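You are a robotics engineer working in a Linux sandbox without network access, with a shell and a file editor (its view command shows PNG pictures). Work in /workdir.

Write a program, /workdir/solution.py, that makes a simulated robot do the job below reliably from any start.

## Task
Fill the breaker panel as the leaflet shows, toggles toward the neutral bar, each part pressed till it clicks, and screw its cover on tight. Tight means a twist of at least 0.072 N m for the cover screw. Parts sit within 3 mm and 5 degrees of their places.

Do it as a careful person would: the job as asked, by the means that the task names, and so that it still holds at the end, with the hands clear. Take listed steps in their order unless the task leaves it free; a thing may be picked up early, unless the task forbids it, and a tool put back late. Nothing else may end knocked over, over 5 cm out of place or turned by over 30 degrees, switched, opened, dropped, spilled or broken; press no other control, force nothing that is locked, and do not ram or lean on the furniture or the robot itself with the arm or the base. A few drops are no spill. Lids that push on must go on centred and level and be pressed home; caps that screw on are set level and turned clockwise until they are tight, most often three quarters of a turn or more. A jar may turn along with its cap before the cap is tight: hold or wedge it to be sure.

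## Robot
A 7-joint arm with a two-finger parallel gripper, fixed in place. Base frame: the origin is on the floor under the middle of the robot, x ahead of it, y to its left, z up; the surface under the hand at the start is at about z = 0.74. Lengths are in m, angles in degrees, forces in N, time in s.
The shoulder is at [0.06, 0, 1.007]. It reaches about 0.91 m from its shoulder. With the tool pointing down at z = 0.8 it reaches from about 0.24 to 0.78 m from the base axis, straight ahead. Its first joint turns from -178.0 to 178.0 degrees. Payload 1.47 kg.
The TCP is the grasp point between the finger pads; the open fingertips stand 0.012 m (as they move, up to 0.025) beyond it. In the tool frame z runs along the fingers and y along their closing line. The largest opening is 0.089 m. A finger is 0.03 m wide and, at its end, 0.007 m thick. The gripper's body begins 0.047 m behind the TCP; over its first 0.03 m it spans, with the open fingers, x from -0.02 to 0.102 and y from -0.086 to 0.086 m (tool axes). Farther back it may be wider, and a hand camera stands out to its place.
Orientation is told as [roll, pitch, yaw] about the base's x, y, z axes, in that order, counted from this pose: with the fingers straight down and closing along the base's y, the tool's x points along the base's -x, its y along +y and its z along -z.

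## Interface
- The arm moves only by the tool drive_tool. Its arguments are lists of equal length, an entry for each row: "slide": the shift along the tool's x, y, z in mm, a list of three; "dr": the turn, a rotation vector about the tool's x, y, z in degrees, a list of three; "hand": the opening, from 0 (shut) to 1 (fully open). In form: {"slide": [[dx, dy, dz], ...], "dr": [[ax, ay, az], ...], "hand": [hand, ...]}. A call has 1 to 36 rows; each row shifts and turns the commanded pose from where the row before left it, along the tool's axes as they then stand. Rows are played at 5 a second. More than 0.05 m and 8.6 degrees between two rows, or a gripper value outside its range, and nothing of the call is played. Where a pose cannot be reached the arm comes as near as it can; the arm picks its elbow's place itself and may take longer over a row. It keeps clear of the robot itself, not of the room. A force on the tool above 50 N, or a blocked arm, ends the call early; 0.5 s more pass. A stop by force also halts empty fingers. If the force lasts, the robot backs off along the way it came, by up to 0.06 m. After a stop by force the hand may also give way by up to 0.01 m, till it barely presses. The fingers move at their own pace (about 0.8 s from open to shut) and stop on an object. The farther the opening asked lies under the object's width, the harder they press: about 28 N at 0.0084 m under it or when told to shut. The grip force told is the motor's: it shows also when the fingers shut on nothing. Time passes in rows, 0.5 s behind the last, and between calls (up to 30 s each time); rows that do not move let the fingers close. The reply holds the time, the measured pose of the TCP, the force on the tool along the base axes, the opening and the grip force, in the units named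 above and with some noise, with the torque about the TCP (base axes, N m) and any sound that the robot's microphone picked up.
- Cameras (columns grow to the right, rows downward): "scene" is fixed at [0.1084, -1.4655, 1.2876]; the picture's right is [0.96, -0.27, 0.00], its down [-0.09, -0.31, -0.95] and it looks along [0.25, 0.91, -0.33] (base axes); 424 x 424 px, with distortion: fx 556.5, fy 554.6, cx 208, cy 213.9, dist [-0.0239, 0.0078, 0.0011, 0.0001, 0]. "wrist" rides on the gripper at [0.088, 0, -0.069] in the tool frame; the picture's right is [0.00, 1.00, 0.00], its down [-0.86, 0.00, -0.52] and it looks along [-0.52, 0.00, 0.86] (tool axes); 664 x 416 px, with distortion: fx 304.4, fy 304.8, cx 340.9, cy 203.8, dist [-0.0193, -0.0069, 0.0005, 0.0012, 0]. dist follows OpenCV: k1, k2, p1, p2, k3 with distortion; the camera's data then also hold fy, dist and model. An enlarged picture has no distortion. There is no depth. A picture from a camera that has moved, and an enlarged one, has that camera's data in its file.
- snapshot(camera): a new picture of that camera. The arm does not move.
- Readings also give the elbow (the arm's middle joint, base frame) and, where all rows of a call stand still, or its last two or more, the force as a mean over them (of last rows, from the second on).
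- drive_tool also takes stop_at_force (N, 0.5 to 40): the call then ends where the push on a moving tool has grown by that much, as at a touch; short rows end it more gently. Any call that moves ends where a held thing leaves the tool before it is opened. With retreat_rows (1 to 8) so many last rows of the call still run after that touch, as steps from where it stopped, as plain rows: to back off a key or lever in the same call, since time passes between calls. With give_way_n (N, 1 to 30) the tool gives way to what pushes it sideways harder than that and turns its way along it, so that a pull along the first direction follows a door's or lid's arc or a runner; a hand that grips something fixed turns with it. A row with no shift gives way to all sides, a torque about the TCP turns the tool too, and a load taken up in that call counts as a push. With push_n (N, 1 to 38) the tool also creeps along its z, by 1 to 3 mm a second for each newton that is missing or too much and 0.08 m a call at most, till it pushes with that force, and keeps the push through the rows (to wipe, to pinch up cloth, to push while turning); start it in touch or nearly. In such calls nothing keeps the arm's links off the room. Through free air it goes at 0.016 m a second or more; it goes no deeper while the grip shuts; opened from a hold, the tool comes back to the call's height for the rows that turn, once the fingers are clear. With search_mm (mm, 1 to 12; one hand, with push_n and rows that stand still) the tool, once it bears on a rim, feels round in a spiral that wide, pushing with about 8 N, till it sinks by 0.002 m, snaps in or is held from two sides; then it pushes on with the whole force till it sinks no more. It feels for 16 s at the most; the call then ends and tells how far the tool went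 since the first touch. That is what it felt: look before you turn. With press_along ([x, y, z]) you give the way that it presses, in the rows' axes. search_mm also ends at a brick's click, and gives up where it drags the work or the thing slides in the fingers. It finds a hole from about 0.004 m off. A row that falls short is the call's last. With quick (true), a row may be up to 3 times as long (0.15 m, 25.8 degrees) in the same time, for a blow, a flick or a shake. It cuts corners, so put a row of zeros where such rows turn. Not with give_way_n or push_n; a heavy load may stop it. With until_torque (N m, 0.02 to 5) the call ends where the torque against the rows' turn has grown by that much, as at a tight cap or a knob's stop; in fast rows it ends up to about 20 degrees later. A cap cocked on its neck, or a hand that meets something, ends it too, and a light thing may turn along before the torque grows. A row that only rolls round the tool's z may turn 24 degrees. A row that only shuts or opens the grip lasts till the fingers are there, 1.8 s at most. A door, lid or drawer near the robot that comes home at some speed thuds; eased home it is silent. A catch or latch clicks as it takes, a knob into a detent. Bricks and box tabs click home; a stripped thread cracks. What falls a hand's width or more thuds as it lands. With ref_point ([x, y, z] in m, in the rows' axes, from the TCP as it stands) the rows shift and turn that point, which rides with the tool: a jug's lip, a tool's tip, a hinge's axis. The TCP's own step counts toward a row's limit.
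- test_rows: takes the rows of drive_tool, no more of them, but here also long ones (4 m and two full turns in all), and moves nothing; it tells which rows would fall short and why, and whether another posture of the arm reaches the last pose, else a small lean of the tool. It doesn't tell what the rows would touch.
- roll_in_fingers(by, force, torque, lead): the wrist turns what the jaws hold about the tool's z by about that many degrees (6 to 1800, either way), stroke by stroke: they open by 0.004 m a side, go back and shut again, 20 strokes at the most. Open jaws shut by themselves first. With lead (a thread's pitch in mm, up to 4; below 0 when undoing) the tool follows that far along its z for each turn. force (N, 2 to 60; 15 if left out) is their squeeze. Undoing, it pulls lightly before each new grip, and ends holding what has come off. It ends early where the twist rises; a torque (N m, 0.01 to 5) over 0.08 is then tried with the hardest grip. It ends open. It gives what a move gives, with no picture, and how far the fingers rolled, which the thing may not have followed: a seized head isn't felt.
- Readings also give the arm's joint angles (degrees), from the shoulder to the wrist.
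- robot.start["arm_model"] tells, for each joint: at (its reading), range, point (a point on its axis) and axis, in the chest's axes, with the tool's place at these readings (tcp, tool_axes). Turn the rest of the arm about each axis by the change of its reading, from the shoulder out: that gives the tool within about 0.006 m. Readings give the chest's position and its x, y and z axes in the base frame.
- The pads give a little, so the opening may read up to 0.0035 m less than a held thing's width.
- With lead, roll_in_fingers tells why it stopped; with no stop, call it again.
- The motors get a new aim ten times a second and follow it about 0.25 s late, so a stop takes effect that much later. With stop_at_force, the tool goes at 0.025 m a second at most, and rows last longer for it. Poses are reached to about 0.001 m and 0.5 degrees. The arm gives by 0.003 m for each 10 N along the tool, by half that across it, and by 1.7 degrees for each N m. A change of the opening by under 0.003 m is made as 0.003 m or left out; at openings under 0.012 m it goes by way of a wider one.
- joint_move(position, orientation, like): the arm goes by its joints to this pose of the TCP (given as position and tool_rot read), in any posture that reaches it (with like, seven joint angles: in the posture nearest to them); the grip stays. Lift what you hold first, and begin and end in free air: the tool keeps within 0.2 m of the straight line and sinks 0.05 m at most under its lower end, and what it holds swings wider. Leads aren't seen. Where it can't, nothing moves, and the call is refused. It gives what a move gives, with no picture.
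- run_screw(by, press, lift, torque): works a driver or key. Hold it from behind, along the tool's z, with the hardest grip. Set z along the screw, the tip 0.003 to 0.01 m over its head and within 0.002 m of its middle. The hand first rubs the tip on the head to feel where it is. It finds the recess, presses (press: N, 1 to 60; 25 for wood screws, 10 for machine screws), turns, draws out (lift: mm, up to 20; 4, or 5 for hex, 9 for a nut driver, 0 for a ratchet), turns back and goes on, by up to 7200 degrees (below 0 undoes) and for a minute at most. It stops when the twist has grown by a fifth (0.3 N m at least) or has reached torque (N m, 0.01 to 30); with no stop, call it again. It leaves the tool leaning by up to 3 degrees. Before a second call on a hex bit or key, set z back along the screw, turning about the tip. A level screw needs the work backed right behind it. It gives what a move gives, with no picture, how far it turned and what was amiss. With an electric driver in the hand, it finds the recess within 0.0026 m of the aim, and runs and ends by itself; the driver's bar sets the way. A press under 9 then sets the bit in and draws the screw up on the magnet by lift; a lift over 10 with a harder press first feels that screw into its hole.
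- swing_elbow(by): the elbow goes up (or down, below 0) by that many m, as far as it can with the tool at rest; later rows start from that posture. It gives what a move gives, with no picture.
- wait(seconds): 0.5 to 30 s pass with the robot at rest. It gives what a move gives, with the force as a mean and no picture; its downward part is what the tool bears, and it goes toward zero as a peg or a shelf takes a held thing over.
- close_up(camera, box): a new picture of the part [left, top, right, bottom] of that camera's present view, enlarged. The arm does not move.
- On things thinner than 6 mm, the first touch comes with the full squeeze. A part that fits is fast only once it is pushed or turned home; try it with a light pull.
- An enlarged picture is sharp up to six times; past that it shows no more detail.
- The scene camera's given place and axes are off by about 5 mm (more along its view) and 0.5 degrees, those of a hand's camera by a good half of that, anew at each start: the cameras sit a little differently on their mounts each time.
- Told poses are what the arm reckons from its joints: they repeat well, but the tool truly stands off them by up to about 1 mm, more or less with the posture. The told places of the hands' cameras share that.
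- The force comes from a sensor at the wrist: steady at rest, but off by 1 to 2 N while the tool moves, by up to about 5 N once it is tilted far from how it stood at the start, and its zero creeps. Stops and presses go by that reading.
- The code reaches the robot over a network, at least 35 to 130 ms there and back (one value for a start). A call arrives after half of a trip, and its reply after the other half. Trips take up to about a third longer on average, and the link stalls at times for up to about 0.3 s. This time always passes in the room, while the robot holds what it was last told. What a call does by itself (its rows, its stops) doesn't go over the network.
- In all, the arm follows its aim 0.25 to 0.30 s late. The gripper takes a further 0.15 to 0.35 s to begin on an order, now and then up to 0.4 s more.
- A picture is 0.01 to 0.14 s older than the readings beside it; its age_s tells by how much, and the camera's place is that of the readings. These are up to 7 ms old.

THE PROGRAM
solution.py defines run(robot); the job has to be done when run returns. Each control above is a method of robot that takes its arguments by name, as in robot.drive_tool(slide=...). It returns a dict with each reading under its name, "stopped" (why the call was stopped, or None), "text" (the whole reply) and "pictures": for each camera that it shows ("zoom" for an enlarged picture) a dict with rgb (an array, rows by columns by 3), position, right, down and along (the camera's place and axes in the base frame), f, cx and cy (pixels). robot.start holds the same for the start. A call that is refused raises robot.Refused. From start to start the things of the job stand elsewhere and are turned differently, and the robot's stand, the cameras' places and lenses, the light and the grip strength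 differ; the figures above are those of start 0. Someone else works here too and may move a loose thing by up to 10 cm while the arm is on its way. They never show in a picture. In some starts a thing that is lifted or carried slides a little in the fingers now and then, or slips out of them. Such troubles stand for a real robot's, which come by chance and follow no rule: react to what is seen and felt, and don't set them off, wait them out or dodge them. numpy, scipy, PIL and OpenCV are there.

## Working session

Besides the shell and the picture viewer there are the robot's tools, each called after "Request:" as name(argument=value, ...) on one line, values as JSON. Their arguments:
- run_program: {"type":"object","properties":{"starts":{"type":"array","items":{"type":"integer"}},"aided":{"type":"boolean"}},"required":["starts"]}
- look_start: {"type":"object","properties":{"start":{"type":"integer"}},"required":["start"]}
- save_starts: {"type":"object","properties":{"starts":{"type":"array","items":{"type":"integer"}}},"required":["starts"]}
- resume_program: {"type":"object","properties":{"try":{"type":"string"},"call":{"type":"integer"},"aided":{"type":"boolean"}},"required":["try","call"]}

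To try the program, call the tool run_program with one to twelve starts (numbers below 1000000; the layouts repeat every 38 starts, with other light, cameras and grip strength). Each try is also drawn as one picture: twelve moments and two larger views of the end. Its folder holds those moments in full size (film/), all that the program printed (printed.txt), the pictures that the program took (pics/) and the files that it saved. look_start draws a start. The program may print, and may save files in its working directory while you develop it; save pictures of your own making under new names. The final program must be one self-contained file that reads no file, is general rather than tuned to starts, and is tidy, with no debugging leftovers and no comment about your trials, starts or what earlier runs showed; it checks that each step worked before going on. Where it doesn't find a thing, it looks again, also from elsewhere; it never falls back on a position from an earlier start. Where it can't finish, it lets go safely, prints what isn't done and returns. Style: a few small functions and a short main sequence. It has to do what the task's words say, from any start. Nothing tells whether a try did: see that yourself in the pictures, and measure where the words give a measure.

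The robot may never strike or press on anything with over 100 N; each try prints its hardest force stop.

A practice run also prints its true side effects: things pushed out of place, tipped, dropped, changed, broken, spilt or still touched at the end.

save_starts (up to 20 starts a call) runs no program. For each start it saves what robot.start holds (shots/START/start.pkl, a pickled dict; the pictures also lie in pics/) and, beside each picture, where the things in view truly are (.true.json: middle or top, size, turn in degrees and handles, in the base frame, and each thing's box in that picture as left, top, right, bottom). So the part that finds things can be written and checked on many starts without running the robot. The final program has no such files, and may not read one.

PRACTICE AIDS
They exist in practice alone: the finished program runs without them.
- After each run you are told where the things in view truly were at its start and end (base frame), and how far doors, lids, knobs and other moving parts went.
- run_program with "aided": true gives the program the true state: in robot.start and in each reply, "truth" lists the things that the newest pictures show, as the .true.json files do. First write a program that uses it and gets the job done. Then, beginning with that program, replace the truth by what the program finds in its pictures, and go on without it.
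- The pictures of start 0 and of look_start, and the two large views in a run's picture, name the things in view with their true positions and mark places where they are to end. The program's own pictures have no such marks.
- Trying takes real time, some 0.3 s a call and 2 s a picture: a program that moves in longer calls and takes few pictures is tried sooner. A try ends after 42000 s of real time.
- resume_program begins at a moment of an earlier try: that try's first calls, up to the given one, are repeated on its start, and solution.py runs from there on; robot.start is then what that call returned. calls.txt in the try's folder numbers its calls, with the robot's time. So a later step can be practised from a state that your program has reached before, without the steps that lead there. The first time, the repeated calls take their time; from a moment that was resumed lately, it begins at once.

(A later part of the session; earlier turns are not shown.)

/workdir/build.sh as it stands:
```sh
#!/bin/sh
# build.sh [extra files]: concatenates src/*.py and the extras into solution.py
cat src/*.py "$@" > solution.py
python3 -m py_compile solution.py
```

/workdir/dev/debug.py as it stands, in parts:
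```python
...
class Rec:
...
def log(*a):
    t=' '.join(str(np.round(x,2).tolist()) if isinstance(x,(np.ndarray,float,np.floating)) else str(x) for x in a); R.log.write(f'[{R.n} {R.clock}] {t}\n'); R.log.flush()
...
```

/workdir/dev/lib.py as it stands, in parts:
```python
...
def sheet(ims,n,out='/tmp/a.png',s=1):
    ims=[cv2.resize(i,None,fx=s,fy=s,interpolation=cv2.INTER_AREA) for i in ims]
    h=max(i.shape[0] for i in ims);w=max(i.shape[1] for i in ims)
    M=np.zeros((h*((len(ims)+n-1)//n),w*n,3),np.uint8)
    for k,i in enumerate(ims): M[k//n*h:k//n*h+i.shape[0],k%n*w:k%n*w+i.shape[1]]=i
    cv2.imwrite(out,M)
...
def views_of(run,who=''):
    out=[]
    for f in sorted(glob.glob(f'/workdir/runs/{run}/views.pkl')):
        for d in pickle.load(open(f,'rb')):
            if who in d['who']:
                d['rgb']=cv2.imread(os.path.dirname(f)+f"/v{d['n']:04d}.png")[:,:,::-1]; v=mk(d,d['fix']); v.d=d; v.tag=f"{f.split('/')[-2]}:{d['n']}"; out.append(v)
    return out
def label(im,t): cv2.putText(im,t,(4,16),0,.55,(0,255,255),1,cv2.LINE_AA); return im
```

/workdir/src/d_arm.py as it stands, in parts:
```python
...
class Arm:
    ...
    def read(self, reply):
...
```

```bash
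cd /workdir; cat src/g_job.py; cat dev/debug.py dev/lib.py dev/show.py dev/tr.sh dev/m6.py dev/t_box.py
```

```text
# ---------------------------------------------------------------- the job

def line_up(bench, place, marks=PANEL):
    """The tool's pose that puts the load at a place in the panel, as one picture of it and the marks shows."""
    arm, seen = bench.arm, Thing("panel", marks, bench.panel.pose)
    view = check_load(bench)
    others = [thing for thing in bench.fixed if marks is PANEL or thing.shape is COVER] + [arm.load.moved(arm.pose)]
    if fit(seen, [view], (0.5, 0.5, 0, 0, 0, 0.1), others, spans=(1.5, 0.8)) > 0.5:
        bench.panel.pose = seen.pose
    return bench.panel.pose @ place @ inv(arm.load.pose)


def press(arm, seat):
    """Presses down toward a seat step by step, yielding sideways; tells whether it clicked."""
    arm.drive([shift(z=10) @ seat] * 2 + [shift(z=6) @ seat])
    for _ in range(14):
        stopped = arm.move(shift(*0.3 * arm.force[:2] * (arm.force[2] > 3), -4) @ arm.aim)
        if "snap" in arm.text:
            arm.move(arm.pose)
            return True
        if stopped or (arm.force[2] > 10 and arm.pose[2, 3] > seat[2, 3] + 3.5):
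            break
    return False


def press_home(bench, place, aside=0):
    """Lowers the load, that far aside at first, and presses it into its place till it clicks."""
    arm, kind = bench.arm, bench.arm.load.kind
    beside = shift(0, aside, 14) @ place
    carry(bench, bench.panel.pose @ beside)
    if arm.move(line_up(bench, beside), 5, stop_at_force=5):
        raise Trouble(f"something is in the way of the {kind} part")
    for _ in range(3):
        seat = line_up(bench, place)
        if press(arm, seat):
            bench.wanted.remove(kind)
            release(bench, bench.fixed).pose = bench.panel.pose @ place
            return
        arm.move(shift(z=14) @ seat, 10)
    raise Trouble(f"the {kind} part did not click")


def fit_bar(bench):
    fetch(bench, "bar", pinches([0, 0, 0], [1, 0, 0], 12, [0], angles=[0]))
    press_home(bench, shift(TROUGH, 0, 28))


def fit_breaker(bench, kind, y):
    fetch(bench, kind, pinches([0, 0, 53], [1, 0, 0], 38, [7], [5], angles=[0], rolls=[180]))
    press_home(bench, shift(0, y, SOCKET), aside=-3)


def fit_cover(bench):
    """Lowers the cover over the breakers till it lies on the rim."""
    arm, place = bench.arm, shift(z=RIM)
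    fetch(bench, "cover", pinches([HANDLE, 0, 12], [1, 0, 0], 12, [3], angles=[0]))
    carry(bench, bench.panel.pose @ place)
    arm.move(shift(z=22) @ line_up(bench, place, ROW), 4, stop_at_force=5)
    for _ in range(5):
        seat = line_up(bench, place, ROW)
        arm.drive([shift(z=20) @ seat] * 2)
        arm.move(shift(z=-5) @ seat, 1.5, stop_at_force=8)
        if arm.pose[2, 3] < seat[2, 3] + 5:
            bench.wanted.remove("cover")
            release(bench, bench.fixed, play=6).pose = bench.panel.pose @ place
            return
        arm.move(shift(z=22) @ seat, 4)
    raise Trouble("the cover does not go over the breakers")


def sink(arm, seat):
    """Feels round for a hole with the load's tip; tells whether it went in."""
    rings = [ring(radius, 0, n=n) for radius, n in ((0, 1), (0.9, 6), (1.7, 12))]
    for offset in np.vstack(rings):
        arm.drive([shift(*offset + 11 * UP) @ seat] * 2)
        arm.move(shift(*offset - 2 * UP) @ seat, 1, stop_at_force=2.5)
        if arm.pose[2, 3] < seat[2, 3] + 2.5:
            return True
        arm.move(shift(*offset + 11 * UP) @ seat)
    return False


def head_height(bench, y):
    """How far the head of the screw in the hole at y stands off the cover; None if no screw stands there."""
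    screw = Thing("screw", SCREW, bench.panel.pose @ shift(0, y, LID + 4.5))
    views = bench.look_twice(screw.pose[:3, 3], 25, 150, 30)
    if refit(screw, views, (1, 1, 2.5, 0, 0, 0), bench.fixed) < 0.8:
        return None
    x, off, z = at(inv(bench.panel.pose), screw.pose[:3, 3]) - [0, y, LID + 2]
    return z if np.hypot(x, off) < 2.5 and z < 8 else None


def set_screw(bench, y):
    """Stands a screw in the hole at y."""
    arm = bench.arm
    fetch(bench, "screw", pinches([0, 0, 0], [0, 1, 0], 9, [3], [12.5], angles=[-80], rolls=[180]))
    places = [shift(0, y, LID + 7) @ turn(z=angle - np.sign(y) * 90) for angle in (0, 20, -20, 40, -40)]
    place = next((place for place in places if access(
        bench, bench.panel.pose @ place @ inv(arm.load.pose), 9, bench.obstacles(), 1) is not None), places[0])
    carry(bench, bench.panel.pose @ place)
    arm.move(shift(z=15) @ line_up(bench, place, ROW), 5, stop_at_force=4)
    if not sink(arm, line_up(bench, place, ROW)):
        raise Trouble("the screw does not go into its hole")
    release(bench, [], play=6)
    if head_height(bench, y) is None:
        raise Trouble("the screw does not stand in its hole")


def stroke(arm, centre, aside, swing, torque):
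    """Turns a head clockwise, held that far aside of the pads' middle; tells whether it stood the torque."""
    def arc(angle):
        return [pose @ shift(aside) for pose in between(arm.aim @ shift(-aside), spun(centre, angle))]

    arm.drive(arc(swing))
    arm.grip(0)
    if abs(arm.width - 9) > 2:
        raise Trouble("the fingers missed the screw's head")
    stopped = arm.drive(arc(-swing), until_torque=torque)
    held = "torque grew" in (stopped or "") and abs(arm.width - 9) < 2
    arm.grip(15)
    if not stopped:
        arm.drive(arc(0))
    return held


def straddle(bench, y):
    """Sets the fingertips on the cover round the screw at y; gives the pose that centres them, and x's outward sign."""
    arm, hole = bench.arm, bench.panel.pose @ shift(0, y, LID + tip_reach(9))
    side = np.sign(hole[:2, 1] @ hole[:2, 3])
    centre, outward = hole @ turn(z=90 * side) @ turn(x=180), side * np.sign(y)
    beside = centre @ shift(11 * outward)
    arm.grip(15)
    bench.hover(beside, backed_off)
    if arm.move(shift(z=4) @ beside, 4, stop_at_force=4):
        raise Trouble("something is in the way to the screw")
    arm.move(shift(z=-4) @ beside, 1, stop_at_force=2)
    centre[2, 3] = arm.pose[2, 3]
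    return centre, outward


def tighten(bench, y):
    """Runs the screw at y down in long strokes that pass beside the breakers, and tightens it in short ones."""
    arm = bench.arm
    if head_height(bench, y) is None:
        set_screw(bench, y)
    centre, outward = straddle(bench, y)
    for _ in range(40):
        if stroke(arm, centre, 11 * outward, 49, 0.07):
            arm.move(centre @ shift(11 * outward))
            if any(stroke(arm, centre, 3 * outward, 15, 0.1) for _ in range(3)):
                break
    else:
        raise Trouble("the screw does not get tight")
    arm.move(backed_off(arm.aim), 10)
    if (head_height(bench, y) or 0) > 2.5:
        raise Trouble("the screw's head does not lie on the cover")


def begin(bench):
    find_panel(bench)
    survey(bench)


def persist(bench, step, *arguments):
    """Does a step; after each trouble it gets the hand clear, looks at the table anew and tries again."""
    for attempt in range(7):
        try:
            if attempt and bench.table:
                recover(bench)
                survey(bench)
            step(bench, *arguments)
            return True
        except (Trouble, bench.robot.Refused) as trouble:
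            print(f"Trouble: {trouble}.")
    return False


def withdraw(bench):
    """Sets down what is held and takes the hand up."""
    for _ in range(2):
        with contextlib.suppress(Trouble, bench.robot.Refused):
            recover(bench)
            bench.arm.move(bench.arm.raised(bench.arm.aim, 150), 10, stop_at_force=10)
            return


STEPS = [("looking round", begin), ("the neutral bar", fit_bar),
         *[(f"part {n + 1} of the row", fit_breaker, LEAFLET_ORDER[n], y) for n, y in enumerate(SLOTS)],
         ("the cover", fit_cover),
         ("setting the left screw", set_screw, POST), ("setting the right screw", set_screw, -POST),
         ("tightening the left screw", tighten, POST), ("tightening the right screw", tighten, -POST)]


def run(robot):
    bench, left = Bench(robot), list(STEPS)
    while left and persist(bench, *left[0][1:]):
        left.pop(0)
    withdraw(bench)
    print("Not done: " + "; ".join(step[0] for step in left) if left else "The panel is filled and closed.")

# ======== dev only
import pickle, time, sys, glob, traceback
class Rec:
    def __init__(s,r): s.r=r; s.start=r.start; s.Refused=r.Refused; s.n=0; s.clock=0; s.log=open('log.txt','w'); s.views=[]
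    def __getattr__(s,name):
        f=getattr(s.r,name)
        def g(**k):
            try: r=f(**k)
            except s.Refused as e: s.log.write(f'   refused {name} {str(e)[:80]}\n'); raise
            if name=='test_rows':
                s.n+=1
                if 'every row is in reach' not in r: s.log.write(f'   test_rows {r["text"][18:30]} {r["text"].split("(")[1][:32]}\n')
                return r
            s.n+=1; s.clock=r.get('clock',s.clock); s.last=r
            if 'position' in r:
                ex=[l[:170 if 'limit' in l else 60] for l in r['text'].split('\n') if not l.startswith(('stops so far','clock','position','tool_rot','force','mean force','moment','grip_','joint','elbow','chest'))]
                o={a:b for a,b in k.items() if a not in('slide','dr','hand','position','orientation','like')}
                s.log.write(f"  {s.n} {s.clock} {name[:5]}{len(k.get('hand',[]))} {o or ''} {np.round(np.multiply(r['position'],1000),1).tolist()} {r['tool_rot']} F{r.get('mean force',r['force'])} M{r['moment']} w{r['grip_width']*1000:.1f} {ex or ''}\n"); s.log.flush()
            return r
        return g
R=None
def log(*a):
    t=' '.join(str(np.round(x,2).tolist()) if isinstance(x,(np.ndarray,float,np.floating)) else str(x) for x in a); R.log.write(f'[{R.n} {R.clock}] {t}\n'); R.log.flush()
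def six(T): return np.r_[T[:3,3],rotvec(T)].round(1)
_pic=Bench.picture
def picture(s,*a,**k):
    v=_pic(s,*a,**k); v.n=R.n; cv2.imwrite(f'v{R.n:04d}.png',v.rgb.astype(np.uint8)[:,:,::-1])
    R.views.append(dict(n=R.n,told=v.told,f=v.f,centre=v.centre,hand=v.hand.pose,w=s.arm.width,fix=s.fix.copy(),who='<'.join(f.name for f in traceback.extract_stack()[-2:-7:-1] if f.name not in('g','<listcomp>')),things=freeze(s.fixed+s.loose),load=freeze([s.arm.load] if s.arm.load else []),table=freeze([s.table] if s.table else []),fits=[]))
    pickle.dump(R.views,open('views.pkl','wb')); return v
Bench.picture=picture
def freeze(ts): return [(x.kind,x.pose.copy(),None if x.shape is PANEL or (x.kind in KINDS and x.shape is KINDS[x.kind].shape) else [o.corners for o in x.shape.solids]) for x in ts]
def thaw(ts): return [Thing(k,Shape([Solid(x) for x in c]) if c else PANEL if k=='panel' else KINDS[k].shape,P) for k,P,c in ts]
def fitlog(_fit):
  def fit(thing,views,slack,*a,**k):
    P=thing.pose.copy(); q=_fit(thing,views,slack,*a,**k); who=sys._getframe(1).f_code.co_name
    if who not in('spot','calibrate','leaflet_in','refit','screw_near'):
        A=k.get('axes'); A=np.eye(4) if A is None else A; C=shift(*at(P,thing.shape.middle)); C[:3,:3]=A[:3,:3]
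        log('fit',who,thing.kind,'q',float(q),six(inv(C)@thing.pose@inv(P)@C)); R.views[-1]['fits'].append(('row' if thing.shape is ROW else thing.kind,P,thing.pose.copy(),q)); pickle.dump(R.views,open('views.pkl','wb'))
    return q
  return fit
fit=fitlog(fit); refit=fitlog(refit)
_glide=Arm.glide
def glide(s,*a):
    t=time.process_time(); r=_glide(s,*a); log('glide',r,'cpu',time.process_time()-t); return r
Arm.glide=glide
def traced(name):
    f=globals()[name]
    def g(*a,**k):
        t=time.process_time()
        try: r=f(*a,**k)
        except Trouble as e: log(name,'TROUBLE',e); raise
        if name=='next_move': log(name,a[1].kind,a[1].middle.round(),'w',r[0].width,'flaw',r[0].flaw,'slant',slant(a[1].pose@r[0].pose),*(('->',slant(r[1].pose@r[0].pose),r[1].middle.round()) if r[1] else ()),'cpu',time.process_time()-t)
        elif name=='locate': log(name,r.kind,r.middle.round(1),'up',r.pose[2,:3].round(1))
        elif name=='survey': log(name,[(x.kind,*x.middle[:2].round().astype(int).tolist()) for x in a[0].loose],'cpu',time.process_time()-t)
        elif name=='calibrate': log(name,r,six(a[0].pose))
        return r
    globals()[name]=g
for name in ('next_move','locate','survey','calibrate','take','put','press_home','recover','fit_cover','set_screw','tighten'): traced(name)
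def checkpoint(b,tag):
    pickle.dump(dict(n=R.n,fix=b.fix,mounts=b.mounts,mount=b.mount,lens={k:v for k,v in b.lens.items()},fixed=freeze(b.fixed),loose=freeze(b.loose),table=freeze([b.table]),wanted=b.wanted,aim=b.arm.aim,opening=b.arm.opening,pose=b.arm.pose,kin=b.arm.kinematics.__dict__,last={k:v for k,v in R.last.items() if k!='pictures'},arm={k:getattr(b.arm,k) for k in('pose','width','joints','force','moment','stopped','text')}),open(f'ck_{tag}.pkl','wb')); log('CHECKPOINT',tag)
def restore(robot,path):
    d=pickle.load(open(path,'rb')); b=Bench.__new__(Bench); a=b.arm=Arm.__new__(Arm); a.robot=b.robot=robot; a.kinematics=Kinematics.__new__(Kinematics); a.kinematics.__dict__=d['kin']; a.load=None
    a.__dict__.update(d['arm']); a.aim=d['aim']; a.opening=d['opening']; b.fix=d['fix']; b.mounts=d.get('mounts',[d['mount']]); b.lens=d['lens']; b.fixed=thaw(d['fixed']); b.loose=thaw(d['loose']); b.table=thaw(d['table'])[0]; b.panel=b.fixed[1]; b.wanted=d['wanted']; b.surveys=1; R.n=d['n']
    return b
import pickle,time,glob,json,sys,os
exec(''.join(open(f).read() for f in sorted(glob.glob('/workdir/src/*.py'))))
def mk(d,fix,w=89):
    T=d['told']; return View(dict(position=T[:3,3]/1000,down=T[:3,1],along=T[:3,2],f=d['f'],cx=d['centre'][0],cy=d['centre'][1],rgb=d['rgb']),fix,hand_at(d['hand'],d.get('w',w)))
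def draw(v,things,scale=1):
    im=cv2.resize(v.rgb.astype(np.uint8)[:,:,::-1],None,fx=scale,fy=scale,interpolation=cv2.INTER_CUBIC)
    for t in things:
        m,h=edge_pieces(v,t,[])
        for a,b in zip(v.pixels(at(t.pose,m-h)),v.pixels(at(t.pose,m+h))):
            cv2.line(im,tuple((((a+.5)*scale-.5)*16).round().astype(int)),tuple((((b+.5)*scale-.5)*16).round().astype(int)),(0,255,0) if t.kind!='other' else (255,0,255),1,cv2.LINE_AA,4)
    return im
def sheet(ims,n,out='/tmp/a.png',s=1):
    ims=[cv2.resize(i,None,fx=s,fy=s,interpolation=cv2.INTER_AREA) for i in ims]
    h=max(i.shape[0] for i in ims);w=max(i.shape[1] for i in ims)
    M=np.zeros((h*((len(ims)+n-1)//n),w*n,3),np.uint8)
    for k,i in enumerate(ims): M[k//n*h:k//n*h+i.shape[0],k%n*w:k%n*w+i.shape[1]]=i
    cv2.imwrite(out,M)
def survey(s):
    f=sorted(glob.glob(f'/workdir/runs/*_start{s}/survey.pkl'))[-1]; d=pickle.load(open(f,'rb'))
    fix=np.eye(4); cal=[mk(x,fix) for x in d['cal']]; sv=[mk(x,fix,0) for x in d['survey']]
    p=Thing('panel',PANEL,pickle.load(open('/workdir/dev/panels.pkl','rb'))[s]); p.pose[2,3]=740; calibrate(p,cal+([sv[2]] if len(cal)<6 else [])); survey.leaflet=mk(d['leaflet'],fix) if 'leaflet' in d else None
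    return p,cal,sv

def truth(s):
    out={}
    for c in ('scene','wrist'):
        for t in json.load(open(f'/workdir/shots/{s}/pics/000_{c}.true.json'))['things']: out[tuple(t['centre'])]=t
    return list(out.values())
def dims(make,p0,cases,spans=(1.5,1,.6,.6),free=(1,1,0,0,0,1)):
    """cases: list of (view, pose, others); make(params)->(lines, occluding shape or None). Fits params and a small pose change per case."""
    p=np.array(p0,float); n=len(p); fr=np.nonzero(free)[0]; X=np.zeros((len(cases),6))
    for span in spans:
        lines,occ=make(p); lines=np.array(lines,float); mid,half,idx=pieces(lines,7); frac=np.linalg.norm(mid-lines[idx,0],axis=1)/np.linalg.norm(lines[idx,1]-lines[idx,0],axis=1); M=[]
        for k,(v,pose,others) in enumerate(cases):
            P=pose@motion(X[k]); ok=v.sees(at(P,mid),others+([Thing('x',occ,P)] if occ else []))
            if ok.sum()<6: continue
            f,ac,w=edges_near(v,at(P,mid[ok]),half[ok]@P[:3,:3].T,span); M.append((k,ok,f,ac,w/v.scale(P[:3,3])/(.3*span)))
        def res(x):
            L=np.array(make(x[:n],True)[0] if make.__code__.co_argcount>1 else make(x[:n])[0],float); m=L[idx,0]+(L[idx,1]-L[idx,0])*frac[:,None]; X[:,fr]=x[n:].reshape(len(cases),-1)
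            return np.concatenate([((cases[k][0].pixels(at(cases[k][1]@motion(X[k]),m[ok]))-f)*ac).sum(1)*w for k,ok,f,ac,w in M]+[(x[:n]-p0)/3,x[n:]/2])
        x=least_squares(res,np.r_[p,X[:,fr].ravel()],loss='cauchy',max_nfev=12).x; res(x); p=x[:n]
    return p,X
def thaw(ts): return [Thing(k,Shape([Solid(x) for x in c]) if c else PANEL if k=='panel' else ROW if k=='row' else KINDS[k].shape,P) for k,P,c in ts]
def views_of(run,who=''):
    out=[]
    for f in sorted(glob.glob(f'/workdir/runs/{run}/views.pkl')):
        for d in pickle.load(open(f,'rb')):
            if who in d['who']:
                d['rgb']=cv2.imread(os.path.dirname(f)+f"/v{d['n']:04d}.png")[:,:,::-1]; v=mk(d,d['fix']); v.d=d; v.tag=f"{f.split('/')[-2]}:{d['n']}"; out.append(v)
    return out
def label(im,t): cv2.putText(im,t,(4,16),0,.55,(0,255,255),1,cv2.LINE_AA); return im
# show.py run who [ncol scale]: overlays the last fit of each view
exec(open('/workdir/dev/lib.py').read())
V=views_of(sys.argv[1],sys.argv[2]); n=int(sys.argv[3]) if len(sys.argv)>3 else 3; sc=float(sys.argv[4]) if len(sys.argv)>4 else 1
if len(sys.argv)>5: V=[v for v in V if str(v.d['n']) in sys.argv[5].split(',')]
sheet([label(draw(v,thaw([(f[0],f[2],None) for f in v.d['fits']])),v.tag+' '+v.d['who']+''.join(f' {f[3]:.2f}' for f in v.d['fits'])) for v in V[:24]],n,s=sc)
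#!/bin/sh
# tr.sh run [lines before]: the troubles of a run with the lines before them
for f in runs/$1*/log.txt; do echo "== $f"; grep -B${2:-3} -E "TROUBLE|left the tool|END" $f | grep -v CHECKP | sed -E 's/ M\[[^]]*\]//; s/stop_at_force/saf/' | cut -c1-${3:-170}; done
def drop(b,rng,kind,grips,place):
    arm=b.arm
    for _ in range(3):
        try: fetch(b,kind,grips); break
        except Trouble as e: recover(b); survey(b)
    big=kind=='cover'
    goal=b.panel.pose@shift(*(rng.uniform([-110,-30],[10,130]) if big else rng.uniform([-105,-105],[30,105])),0)@turn(z=rng.normal(0,20))
    goal=goal@shift(z=rng.choice([90,100] if big else [70,100]))
    pose=goal@inv(arm.load.pose)
    arm.move(arm.raised(arm.aim,140),15); b.hover(pose,lifted); arm.move(pose,8,stop_at_force=4)
    arm.load=None; arm.grip(arm.width+10); arm.move(lifted(arm.aim)); b.wanted.remove(kind)
    log('DROP',kind,six(inv(b.panel.pose)@goal)); panel_views(b)
def run(robot):
    global R; R=robot=Rec(robot)
    b=Bench(robot); begin(b); seed=int(abs(robot.start['position'][1]*1e4+b.panel.pose[0,3]*100)); rng=np.random.default_rng(seed)
    nose=pinches([0,0,53],[1,0,0],38,[7],[5],angles=[0],rolls=[180]); bar=pinches([0,0,0],[1,0,0],12,[0],angles=[0]); cover=pinches([HANDLE,0,12],[1,0,0],12,[3],angles=[0])
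    try:
        if seed%2:
            for k,y in list(zip(LEAFLET_ORDER,SLOTS))[:2]: persist(b,fit_breaker,k,y)
            kinds=['white','red','cover']
        else: kinds=['bar','green','white','blue','cover']
        for k in kinds: drop(b,rng,k,bar if k=='bar' else cover if k=='cover' else nose,None)
    except Trouble as e: print(e); log('END',e)
exec(open('/workdir/dev/lib.py').read())
def glints(chart,views,things):
    total,count=np.zeros(chart.points.shape[:2]),np.zeros(chart.points.shape[:2])
    lines=[np.ones(size,np.uint8) for size in ((1,11),(11,1))]
    for view in views:
        image=view.sample(np.log(view.smooth[...,2]+60),view.pixels(chart.points))
        opened=np.maximum(*[cv2.morphologyEx(image,cv2.MORPH_OPEN,line) for line in lines])
        seen=view.sees(chart.points,things)
        total,count=total+seen*np.minimum(cv2.GaussianBlur(image-opened,(0,0),1.5),.25),count+seen
    return total/np.maximum(count,3)
ims=[]
for s in range(20):
    try: p,cal,sv=survey(s)
    except Exception as e: continue
    V=(cal+[sv[2]])[:6]; t=time.time()
    ch=Chart(p.pose@shift(z=12),(-116,67),(-121,122),1.0); g=glints(ch,V,[p])
    pk=(g==ndimage.maximum_filter(g,15)); o=np.argsort(-g[pk])[:3]
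    print(s,[(round(a,2),*at(inv(p.pose),x)[:2].round().tolist()) for a,x in zip(g[pk][o],ch.points[pk][o])],round(time.time()-t,1))
    ims.append(label(cv2.cvtColor((np.clip(g/.2,0,1)*255).astype(np.uint8),cv2.COLOR_GRAY2BGR),str(s)))
sheet(ims,7)
```

```bash
cd /workdir; cat > dev/full.py <<'E'
_run=run
def run(robot):
    global R; R=Rec(robot)
    _persist=persist
    def logged(b,step,*a):
        log('STEP',step.__name__,*a); return _persist(b,step,*a)
    globals()['persist']=logged
    try: _run(R)
    except Exception: log('CRASH',traceback.format_exc()); raise
    log('END')
E
./build.sh dev/debug.py dev/full.py; python3 dev/show.py 033_start3 panel_views 6 0.5 2>&1 | tail -3; python3 - <<'E'
exec(open('/workdir/dev/lib.py').read())
ims=[]
for s in (3,7,10,11):
    V=views_of(f'033_start{s}','panel_views'); print(s,len(V),V[0].rgb.shape)
    ims+=[label(V[k].rgb.astype(np.uint8)[:,:,::-1].copy(),V[k].tag) for k in range(9,len(V),6)][1:5]
sheet(ims,4,s=.7)
E
```

```text
3 36 (415, 664, 3)
7 36 (415, 664, 3)
10 36 (415, 664, 3)
11 36 (415, 664, 3)
```

View /tmp/a.png

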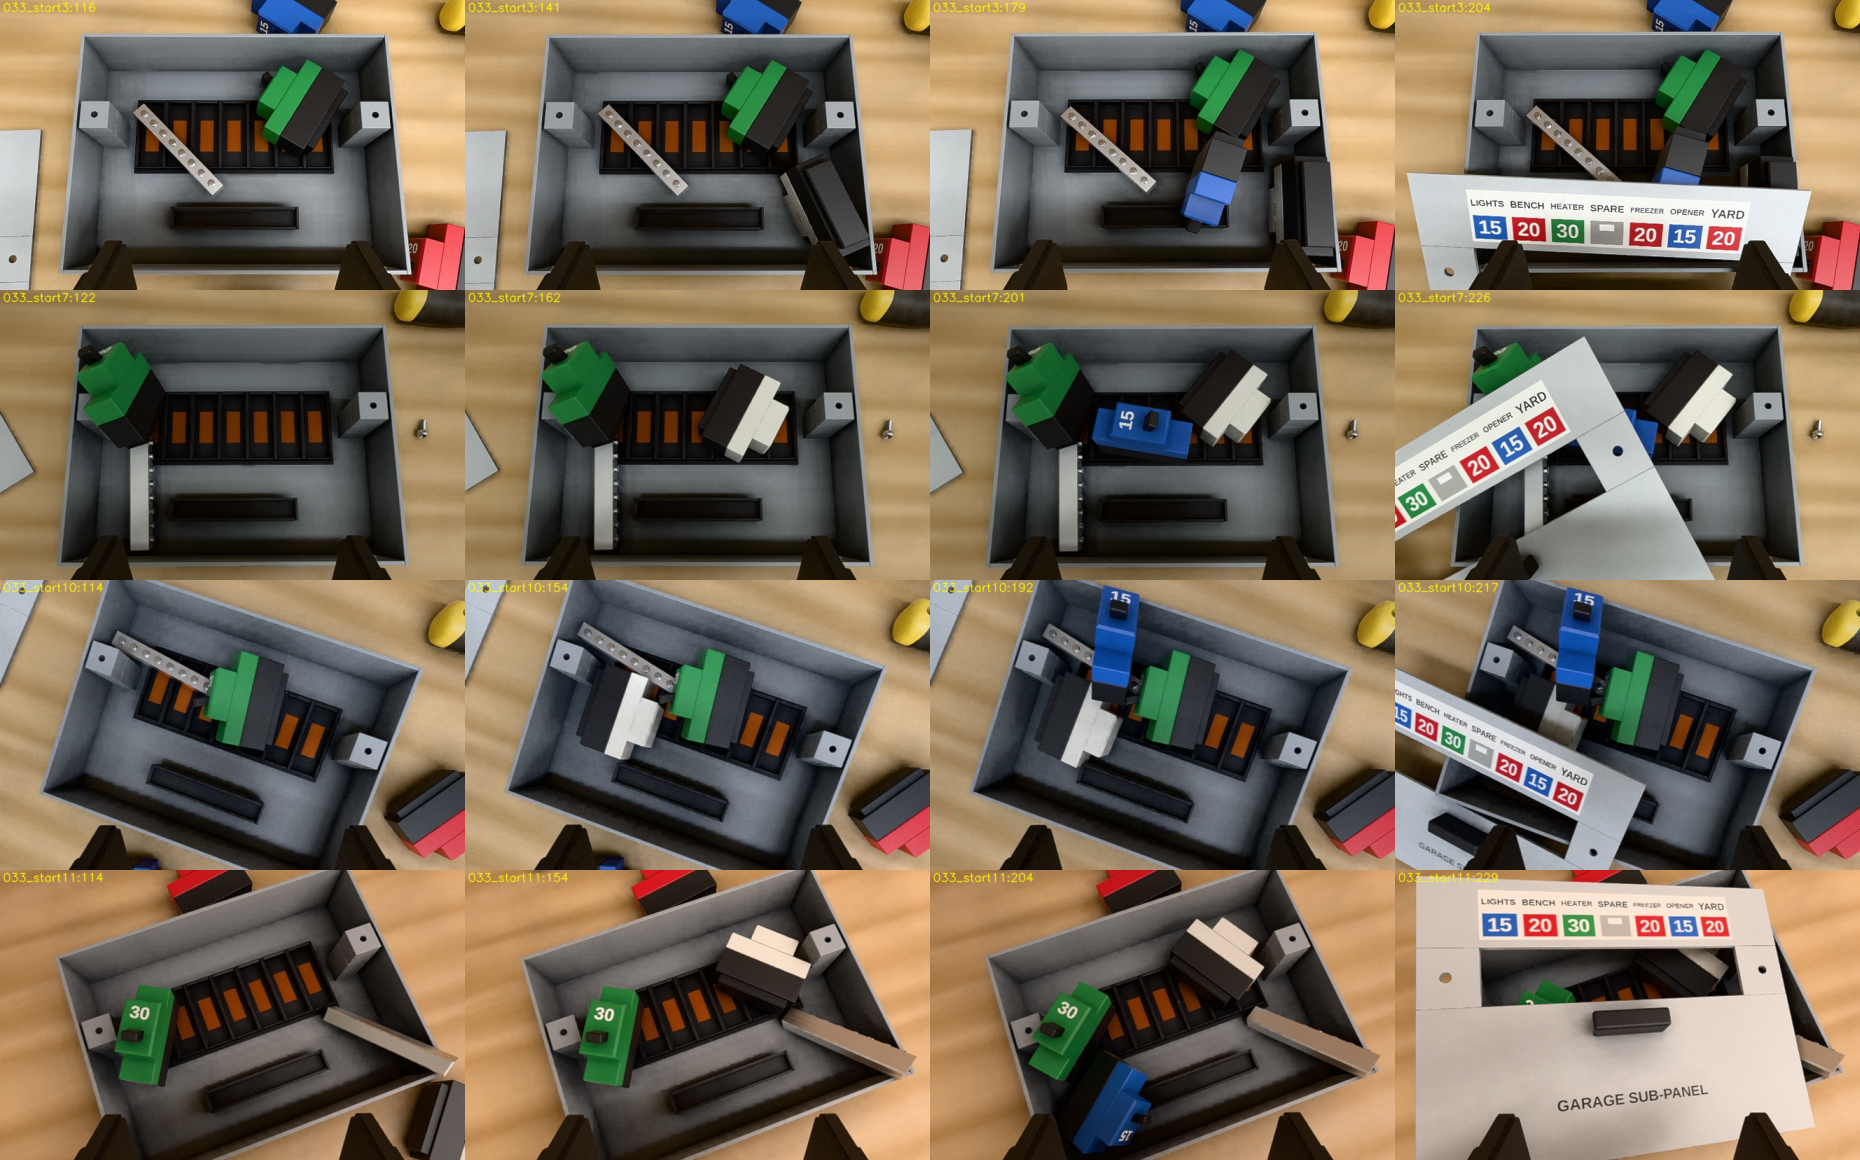

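Request:
run_program(starts=[38,39,40,41,43,44,45,47])

```text
start 38: the program ran to its end; ended at 1533 s after 789 calls; force stops 0; side effects: none; picture: runs/034_start38/film.png
truly, at the start (base frame, m): panel cover middle [0.521, 0.219, 0.75], turned 71.0 degrees; fifteen amp breaker middle [0.463, -0.371, 0.752], turned 20.0 degrees; twenty amp breaker middle [0.658, -0.102, 0.752], turned -25.0 degrees; thirty amp breaker middle [0.609, -0.637, 0.752], turned -41.0 degrees; blank filler middle [0.411, -0.581, 0.752], turned -123.0 degrees; twenty amp breaker middle [0.337, -0.219, 0.752], turned 91.0 degrees; fifteen amp breaker middle [0.364, -0.097, 0.752], turned 52.0 degrees; twenty amp breaker middle [0.664, -0.237, 0.752], turned -109.0 degrees; neutral bar middle [0.702, 0.13, 0.746], turned -94.0 degrees
truly, at the end (base frame, m): panel cover middle [0.509, -0.13, 0.802], turned -90.0 degrees; fifteen amp breaker middle [0.535, -0.181, 0.782], turned -90.0 degrees; twenty amp breaker middle [0.535, -0.155, 0.782], turned -90.0 degrees; thirty amp breaker middle [0.535, -0.105, 0.782], turned -90.0 degrees; blank filler middle [0.535, -0.13, 0.777], turned 90.0 degrees; twenty amp breaker middle [0.535, -0.079, 0.782], turned -90.0 degrees; fifteen amp breaker middle [0.535, -0.054, 0.782], turned -90.0 degrees; twenty amp breaker middle [0.535, -0.206, 0.782], turned -90.0 degrees; cover screw middle [0.535, -0.239, 0.79], turned -102.0 degrees; cross screwdriver middle [0.642, -0.418, 0.755], turned -108.0 degrees; breaker panel leaflet middle [0.842, -0.043, 0.873], turned -88.0 degrees
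Trouble: the fingers missed the bar part.
Trouble: the arm was stopped: the arm was blocked; the commanded pose is now the measured one.
Trouble: the red part has slipped out.
The panel is filled and closed.

start 39: the program ran to its end; ended at 1345 s after 707 calls; force stops 0; side effects: none; picture: runs/034_start39/film.png
truly, at the start (base frame, m): panel cover middle [0.2, 0.489, 0.75], turned -12.0 degrees; fifteen amp breaker middle [0.86, 0.024, 0.752], turned -24.0 degrees; twenty amp breaker middle [0.673, 0.122, 0.752], turned 129.0 degrees; thirty amp breaker middle [0.554, 0.055, 0.752], turned 17.0 degrees; blank filler middle [0.759, -0.076, 0.752], turned 90.0 degrees; twenty amp breaker middle [0.732, -0.13, 0.752], turned -110.0 degrees; fifteen amp breaker middle [0.422, 0.141, 0.752], turned 152.0 degrees; twenty amp breaker middle [0.742, 0.303, 0.752], turned 89.0 degrees; neutral bar middle [0.4, 0.666, 0.746], turned -92.0 degrees; cover screw middle [0.571, 0.145, 0.744], turned -149.0 degrees
truly, at the end (base frame, m): panel cover middle [0.488, 0.304, 0.802], turned -45.0 degrees; fifteen amp breaker middle [0.542, 0.286, 0.782], turned -45.0 degrees; twenty amp breaker middle [0.47, 0.358, 0.782], turned -45.0 degrees; thirty amp breaker middle [0.488, 0.34, 0.782], turned -45.0 degrees; blank filler middle [0.506, 0.322, 0.777], turned 135.0 degrees; twenty amp breaker middle [0.524, 0.304, 0.782], turned -45.0 degrees; fifteen amp breaker middle [0.452, 0.376, 0.782], turned -45.0 degrees; twenty amp breaker middle [0.56, 0.268, 0.782], turned -45.0 degrees; cover screw middle [0.583, 0.245, 0.79], turned -56.0 degrees; cross screwdriver middle [0.756, 0.166, 0.755], turned -44.0 degrees; breaker panel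 leaflet middle [0.737, 0.54, 0.873], turned -45.0 degrees
Trouble: no screw part is in sight.
The panel is filled and closed.

start 40: the program ran to its end; ended at 878 s after 456 calls; force stops 0; side effects: none; picture: runs/034_start40/film.png
truly, at the start (base frame, m): panel cover middle [0.745, 0.141, 0.75], turned -50.0 degrees; fifteen amp breaker middle [0.365, -0.279, 0.752], turned 67.0 degrees; twenty amp breaker middle [0.666, -0.282, 0.752], turned 42.0 degrees; thirty amp breaker middle [0.241, -0.302, 0.752], turned -50.0 degrees; blank filler middle [0.458, -0.201, 0.77], turned 46.0 degrees; twenty amp breaker middle [0.169, -0.393, 0.752], turned -6.0 degrees; fifteen amp breaker middle [0.287, -0.185, 0.752], turned 10.0 degrees; twenty amp breaker middle [0.386, -0.098, 0.752], turned 84.0 degrees; neutral bar middle [0.825, -0.078, 0.746], turned -63.0 degrees; cover screw middle [0.333, -0.362, 0.743], turned -30.0 degrees; cover screw middle [0.461, -0.372, 0.744], turned -117.0 degrees
truly, at the end (base frame, m): panel cover middle [0.745, 0.141, 0.75], turned -50.0 degrees; fifteen amp breaker middle [0.365, -0.278, 0.752], turned 68.0 degrees; twenty amp breaker middle [0.666, -0.282, 0.752], turned 42.0 degrees; thirty amp breaker middle [0.623, -0.134, 0.782], turned -135.0 degrees; blank filler middle [0.215, -0.393, 0.752], turned 71.0 degrees; twenty amp breaker middle [0.641, -0.116, 0.782], turned -135.0 degrees; fifteen amp breaker middle [0.658, -0.098, 0.782], turned -135.0 degrees; twenty amp breaker middle [0.261, -0.554, 0.776], turned 151.0 degrees; neutral bar middle [0.549, -0.097, 0.768], turned 45.0 degrees; cover screw middle [0.339, -0.362, 0.743], turned 68.0 degrees; cover screw middle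 [0.461, -0.372, 0.744], turned -117.0 degrees; cross screwdriver middle [0.49, -0.441, 0.755], turned -120.0 degrees
Trouble: the red part has slipped out.
Trouble: the white part has slipped out.
Trouble: the white part has slipped out.
Trouble: the white part did not click.
Trouble: the white part has slipped out.
Trouble: the white part has slipped out.
Trouble: the white part did not click.
Trouble: the white part did not click.
Not done: part 4 of the row; part 5 of the row; part 6 of the row; part 7 of the row; the cover; setting the left screw; setting the right screw; tightening the left screw; tightening the right screw

start 41: the program ran to its end; ended at 1966 s after 1034 calls; force stops 0; side effects: none; picture: runs/034_start41/film.png
truly, at the start (base frame, m): panel cover middle [0.084, 0.614, 0.75], turned 137.0 degrees; fifteen amp breaker middle [0.488, 0.514, 0.752], turned 9.0 degrees; twenty amp breaker middle [0.403, 0.256, 0.752], turned -61.0 degrees; thirty amp breaker middle [0.554, 0.277, 0.752], turned -174.0 degrees; blank filler middle [0.268, 0.324, 0.77], turned 42.0 degrees; twenty amp breaker middle [0.737, 0.12, 0.752], turned -153.0 degrees; fifteen amp breaker middle [0.516, 0.14, 0.752], turned -121.0 degrees; twenty amp breaker middle [0.322, 0.209, 0.752], turned 89.0 degrees; neutral bar middle [0.312, 0.673, 0.746], turned -41.0 degrees; cover screw middle [0.529, 0.178, 0.743], turned 45.0 degrees; cover screw middle [0.473, 0.208, 0.743], turned -79.0 degrees
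truly, at the end (base frame, m): panel cover middle [0.347, 0.445, 0.802], turned -45.0 degrees; fifteen amp breaker middle [0.4, 0.427, 0.782], turned -45.0 degrees; twenty amp breaker middle [0.382, 0.445, 0.782], turned -45.0 degrees; thirty amp breaker middle [0.346, 0.481, 0.782], turned -45.0 degrees; blank filler middle [0.364, 0.463, 0.777], turned -45.0 degrees; twenty amp breaker middle [0.418, 0.409, 0.782], turned -45.0 degrees; fifteen amp breaker middle [0.31, 0.517, 0.782], turned -45.0 degrees; twenty amp breaker middle [0.328, 0.499, 0.782], turned -45.0 degrees; cover screw middle [0.441, 0.386, 0.79], turned -67.0 degrees; cross screwdriver middle [0.663, 0.326, 0.755], turned -51.0 degrees; breaker panel leaflet middle [0.598, 0.658, 0.873], turned -49.0 degrees
Trouble: the fingers missed the blue part.
Trouble: the blue part is not where it was.
Trouble: the red part did not click.
Trouble: no clear way for the arm.
Trouble: no clear way for the arm.
Trouble: the screw does not go into its hole.
The panel is filled and closed.

start 43: the program ran to its end; ended at 1562 s after 861 calls; force stops 0; side effects: none; picture: runs/034_start43/film.png
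truly, at the start (base frame, m): panel cover middle [0.162, 0.515, 0.75], turned -29.0 degrees; fifteen amp breaker middle [0.549, 0.451, 0.752], turned 97.0 degrees; twenty amp breaker middle [0.393, 0.112, 0.752], turned 62.0 degrees; thirty amp breaker middle [0.686, -0.014, 0.752], turned -44.0 degrees; blank filler middle [0.806, 0.069, 0.752], turned -48.0 degrees; twenty amp breaker middle [0.603, -0.074, 0.752], turned 117.0 degrees; fifteen amp breaker middle [0.552, 0.091, 0.752], turned 99.0 degrees; twenty amp breaker middle [0.305, 0.185, 0.752], turned -175.0 degrees; neutral bar middle [0.326, 0.644, 0.746], turned -75.0 degrees; cover screw middle [0.469, 0.17, 0.743], turned 134.0 degrees; cover screw middle [0.633, 0.229, 0.744], turned 144.0 degrees; cross screwdriver middle [0.681, 0.258, 0.755], turned -47.0 degrees
truly, at the end (base frame, m): panel cover middle [0.417, 0.375, 0.802], turned -45.0 degrees; fifteen amp breaker middle [0.471, 0.356, 0.782], turned -45.0 degrees; twenty amp breaker middle [0.453, 0.374, 0.782], turned -45.0 degrees; thirty amp breaker middle [0.417, 0.41, 0.782], turned -45.0 degrees; blank filler middle [0.435, 0.392, 0.777], turned 135.0 degrees; twenty amp breaker middle [0.489, 0.338, 0.782], turned -45.0 degrees; fifteen amp breaker middle [0.381, 0.446, 0.782], turned -45.0 degrees; twenty amp breaker middle [0.399, 0.428, 0.782], turned -45.0 degrees; cover screw middle [0.512, 0.315, 0.79], turned -33.0 degrees; cross screwdriver middle [0.681, 0.258, 0.755], turned -47.0 degrees; breaker panel leaflet middle [0.618, 0.643, 0.873], turned -46.0 degrees
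Trouble: the red part has slipped out.
Trouble: the blue part has slipped out.
Trouble: the red part has slipped out.
The panel is filled and closed.

start 44: the program ran to its end; ended at 1602 s after 824 calls; force stops 0; side effects: none; picture: runs/034_start44/film.png
truly, at the start (base frame, m): panel cover middle [0.439, 0.248, 0.75], turned 138.0 degrees; fifteen amp breaker middle [0.375, -0.416, 0.752], turned -5.0 degrees; twenty amp breaker middle [0.446, -0.307, 0.752], turned 154.0 degrees; thirty amp breaker middle [0.372, -0.112, 0.776], turned 165.0 degrees; blank filler middle [0.547, -0.42, 0.752], turned 32.0 degrees; twenty amp breaker middle [0.326, -0.276, 0.752], turned -173.0 degrees; fifteen amp breaker middle [0.407, -0.555, 0.752], turned -77.0 degrees; twenty amp breaker middle [0.599, -0.589, 0.752], turned 16.0 degrees; neutral bar middle [0.663, 0.274, 0.746], turned -136.0 degrees; cover screw middle [0.555, -0.292, 0.743], turned -171.0 degrees; cover screw middle [0.662, -0.254, 0.743], turned 114.0 degrees
truly, at the end (base frame, m): panel cover middle [0.51, -0.13, 0.802], turned -90.0 degrees; fifteen amp breaker middle [0.535, -0.054, 0.782], turned -90.0 degrees; twenty amp breaker middle [0.535, -0.155, 0.782], turned -90.0 degrees; thirty amp breaker middle [0.535, -0.105, 0.782], turned -90.0 degrees; blank filler middle [0.535, -0.13, 0.777], turned 90.0 degrees; twenty amp breaker middle [0.535, -0.079, 0.782], turned -90.0 degrees; fifteen amp breaker middle [0.535, -0.181, 0.782], turned -90.0 degrees; twenty amp breaker middle [0.535, -0.206, 0.782], turned -90.0 degrees; cover screw middle [0.535, -0.239, 0.79], turned -131.0 degrees; cross screwdriver middle [0.673, -0.405, 0.755], turned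 -99.0 degrees; breaker panel leaflet middle [0.805, -0.052, 0.873], turned -85.0 degrees
Trouble: the green part has slipped out.
Trouble: the red part has slipped out.
The panel is filled and closed.

start 45: the program ran to its end; ended at 976 s after 735 calls; force stops 0; side effects: panel screw0 is still touched; picture: runs/034_start45/film.png
truly, at the start (base frame, m): panel cover middle [0.135, 0.647, 0.75], turned 169.0 degrees; fifteen amp breaker middle [0.824, 0.152, 0.752], turned -114.0 degrees; twenty amp breaker middle [0.243, 0.31, 0.752], turned -161.0 degrees; thirty amp breaker middle [0.467, 0.209, 0.752], turned -151.0 degrees; blank filler middle [0.707, 0.003, 0.752], turned 59.0 degrees; twenty amp breaker middle [0.536, 0.14, 0.752], turned 137.0 degrees; fifteen amp breaker middle [0.505, 0.017, 0.752], turned 15.0 degrees; twenty amp breaker middle [0.412, 0.105, 0.752], turned 114.0 degrees; neutral bar middle [0.424, 0.602, 0.746], turned -22.0 degrees; cover screw middle [0.674, 0.097, 0.743], turned -124.0 degrees; cover screw middle [0.526, 0.301, 0.743], turned -28.0 degrees
truly, at the end (base frame, m): panel cover middle [0.382, 0.41, 0.802], turned -45.0 degrees; fifteen amp breaker middle [0.436, 0.392, 0.782], turned -45.0 degrees; twenty amp breaker middle [0.364, 0.464, 0.782], turned -45.0 degrees; thirty amp breaker middle [0.382, 0.446, 0.782], turned -45.0 degrees; blank filler middle [0.4, 0.428, 0.777], turned 135.0 degrees; twenty amp breaker middle [0.453, 0.374, 0.782], turned -45.0 degrees; fifteen amp breaker middle [0.346, 0.482, 0.782], turned -45.0 degrees; twenty amp breaker middle [0.418, 0.41, 0.782], turned -45.0 degrees; cover screw middle [0.312, 0.47, 0.955], turned 97.0 degrees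; breaker panel leaflet middle [0.649, 0.591, 0.873], turned -43.0 degrees; cross screwdriver middle [0.666, 0.322, 0.755], turned -51.0 degrees
Trouble: the fingers missed the red part.
Trouble: no clear way for the arm.
Trouble: no clear way for the arm.
Trouble: no clear way for the arm.
Trouble: no clear way for the arm.
Trouble: no clear way for the arm.
Trouble: no clear way for the arm.
Trouble: no clear way for the arm.
Not done: setting the left screw; setting the right screw; tightening the left screw; tightening the right screw

start 47: the program ran to its end; ended at 1324 s after 691 calls; force stops 0; side effects: none; picture: runs/034_start47/film.png
truly, at the start (base frame, m): panel cover middle [0.453, 0.23, 0.75], turned -179.0 degrees; fifteen amp breaker middle [0.624, -0.488, 0.752], turned 89.0 degrees; twenty amp breaker middle [0.347, 0.041, 0.752], turned 47.0 degrees; thirty amp breaker middle [0.401, -0.44, 0.752], turned 23.0 degrees; blank filler middle [0.493, -0.224, 0.77], turned -93.0 degrees; twenty amp breaker middle [0.334, -0.432, 0.752], turned 103.0 degrees; fifteen amp breaker middle [0.33, -0.081, 0.752], turned 108.0 degrees; twenty amp breaker middle [0.671, -0.021, 0.752], turned -144.0 degrees; neutral bar middle [0.656, 0.196, 0.746], turned -163.0 degrees; cover screw middle [0.659, -0.231, 0.744], turned -164.0 degrees; cover screw middle [0.352, -0.196, 0.743], turned -169.0 degrees
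truly, at the end (base frame, m): panel cover middle [0.51, -0.03, 0.802], turned -90.0 degrees; fifteen amp breaker middle [0.535, -0.081, 0.782], turned -90.0 degrees; twenty amp breaker middle [0.535, 0.021, 0.782], turned -90.0 degrees; thirty amp breaker middle [0.535, -0.005, 0.782], turned -90.0 degrees; blank filler middle [0.535, -0.03, 0.777], turned -90.0 degrees; twenty amp breaker middle [0.535, -0.055, 0.782], turned -90.0 degrees; fifteen amp breaker middle [0.535, 0.046, 0.782], turned -90.0 degrees; twenty amp breaker middle [0.535, -0.106, 0.782], turned -90.0 degrees; cover screw middle [0.535, -0.139, 0.79], turned -98.0 degrees; cross screwdriver middle [0.596, -0.289, 0.755], turned -86.0 degrees; breaker panel leaflet middle [0.843, -0.093, 0.873], turned -94.0 degrees
Trouble: the fingers missed the cover part.
The panel is filled and closed.
```

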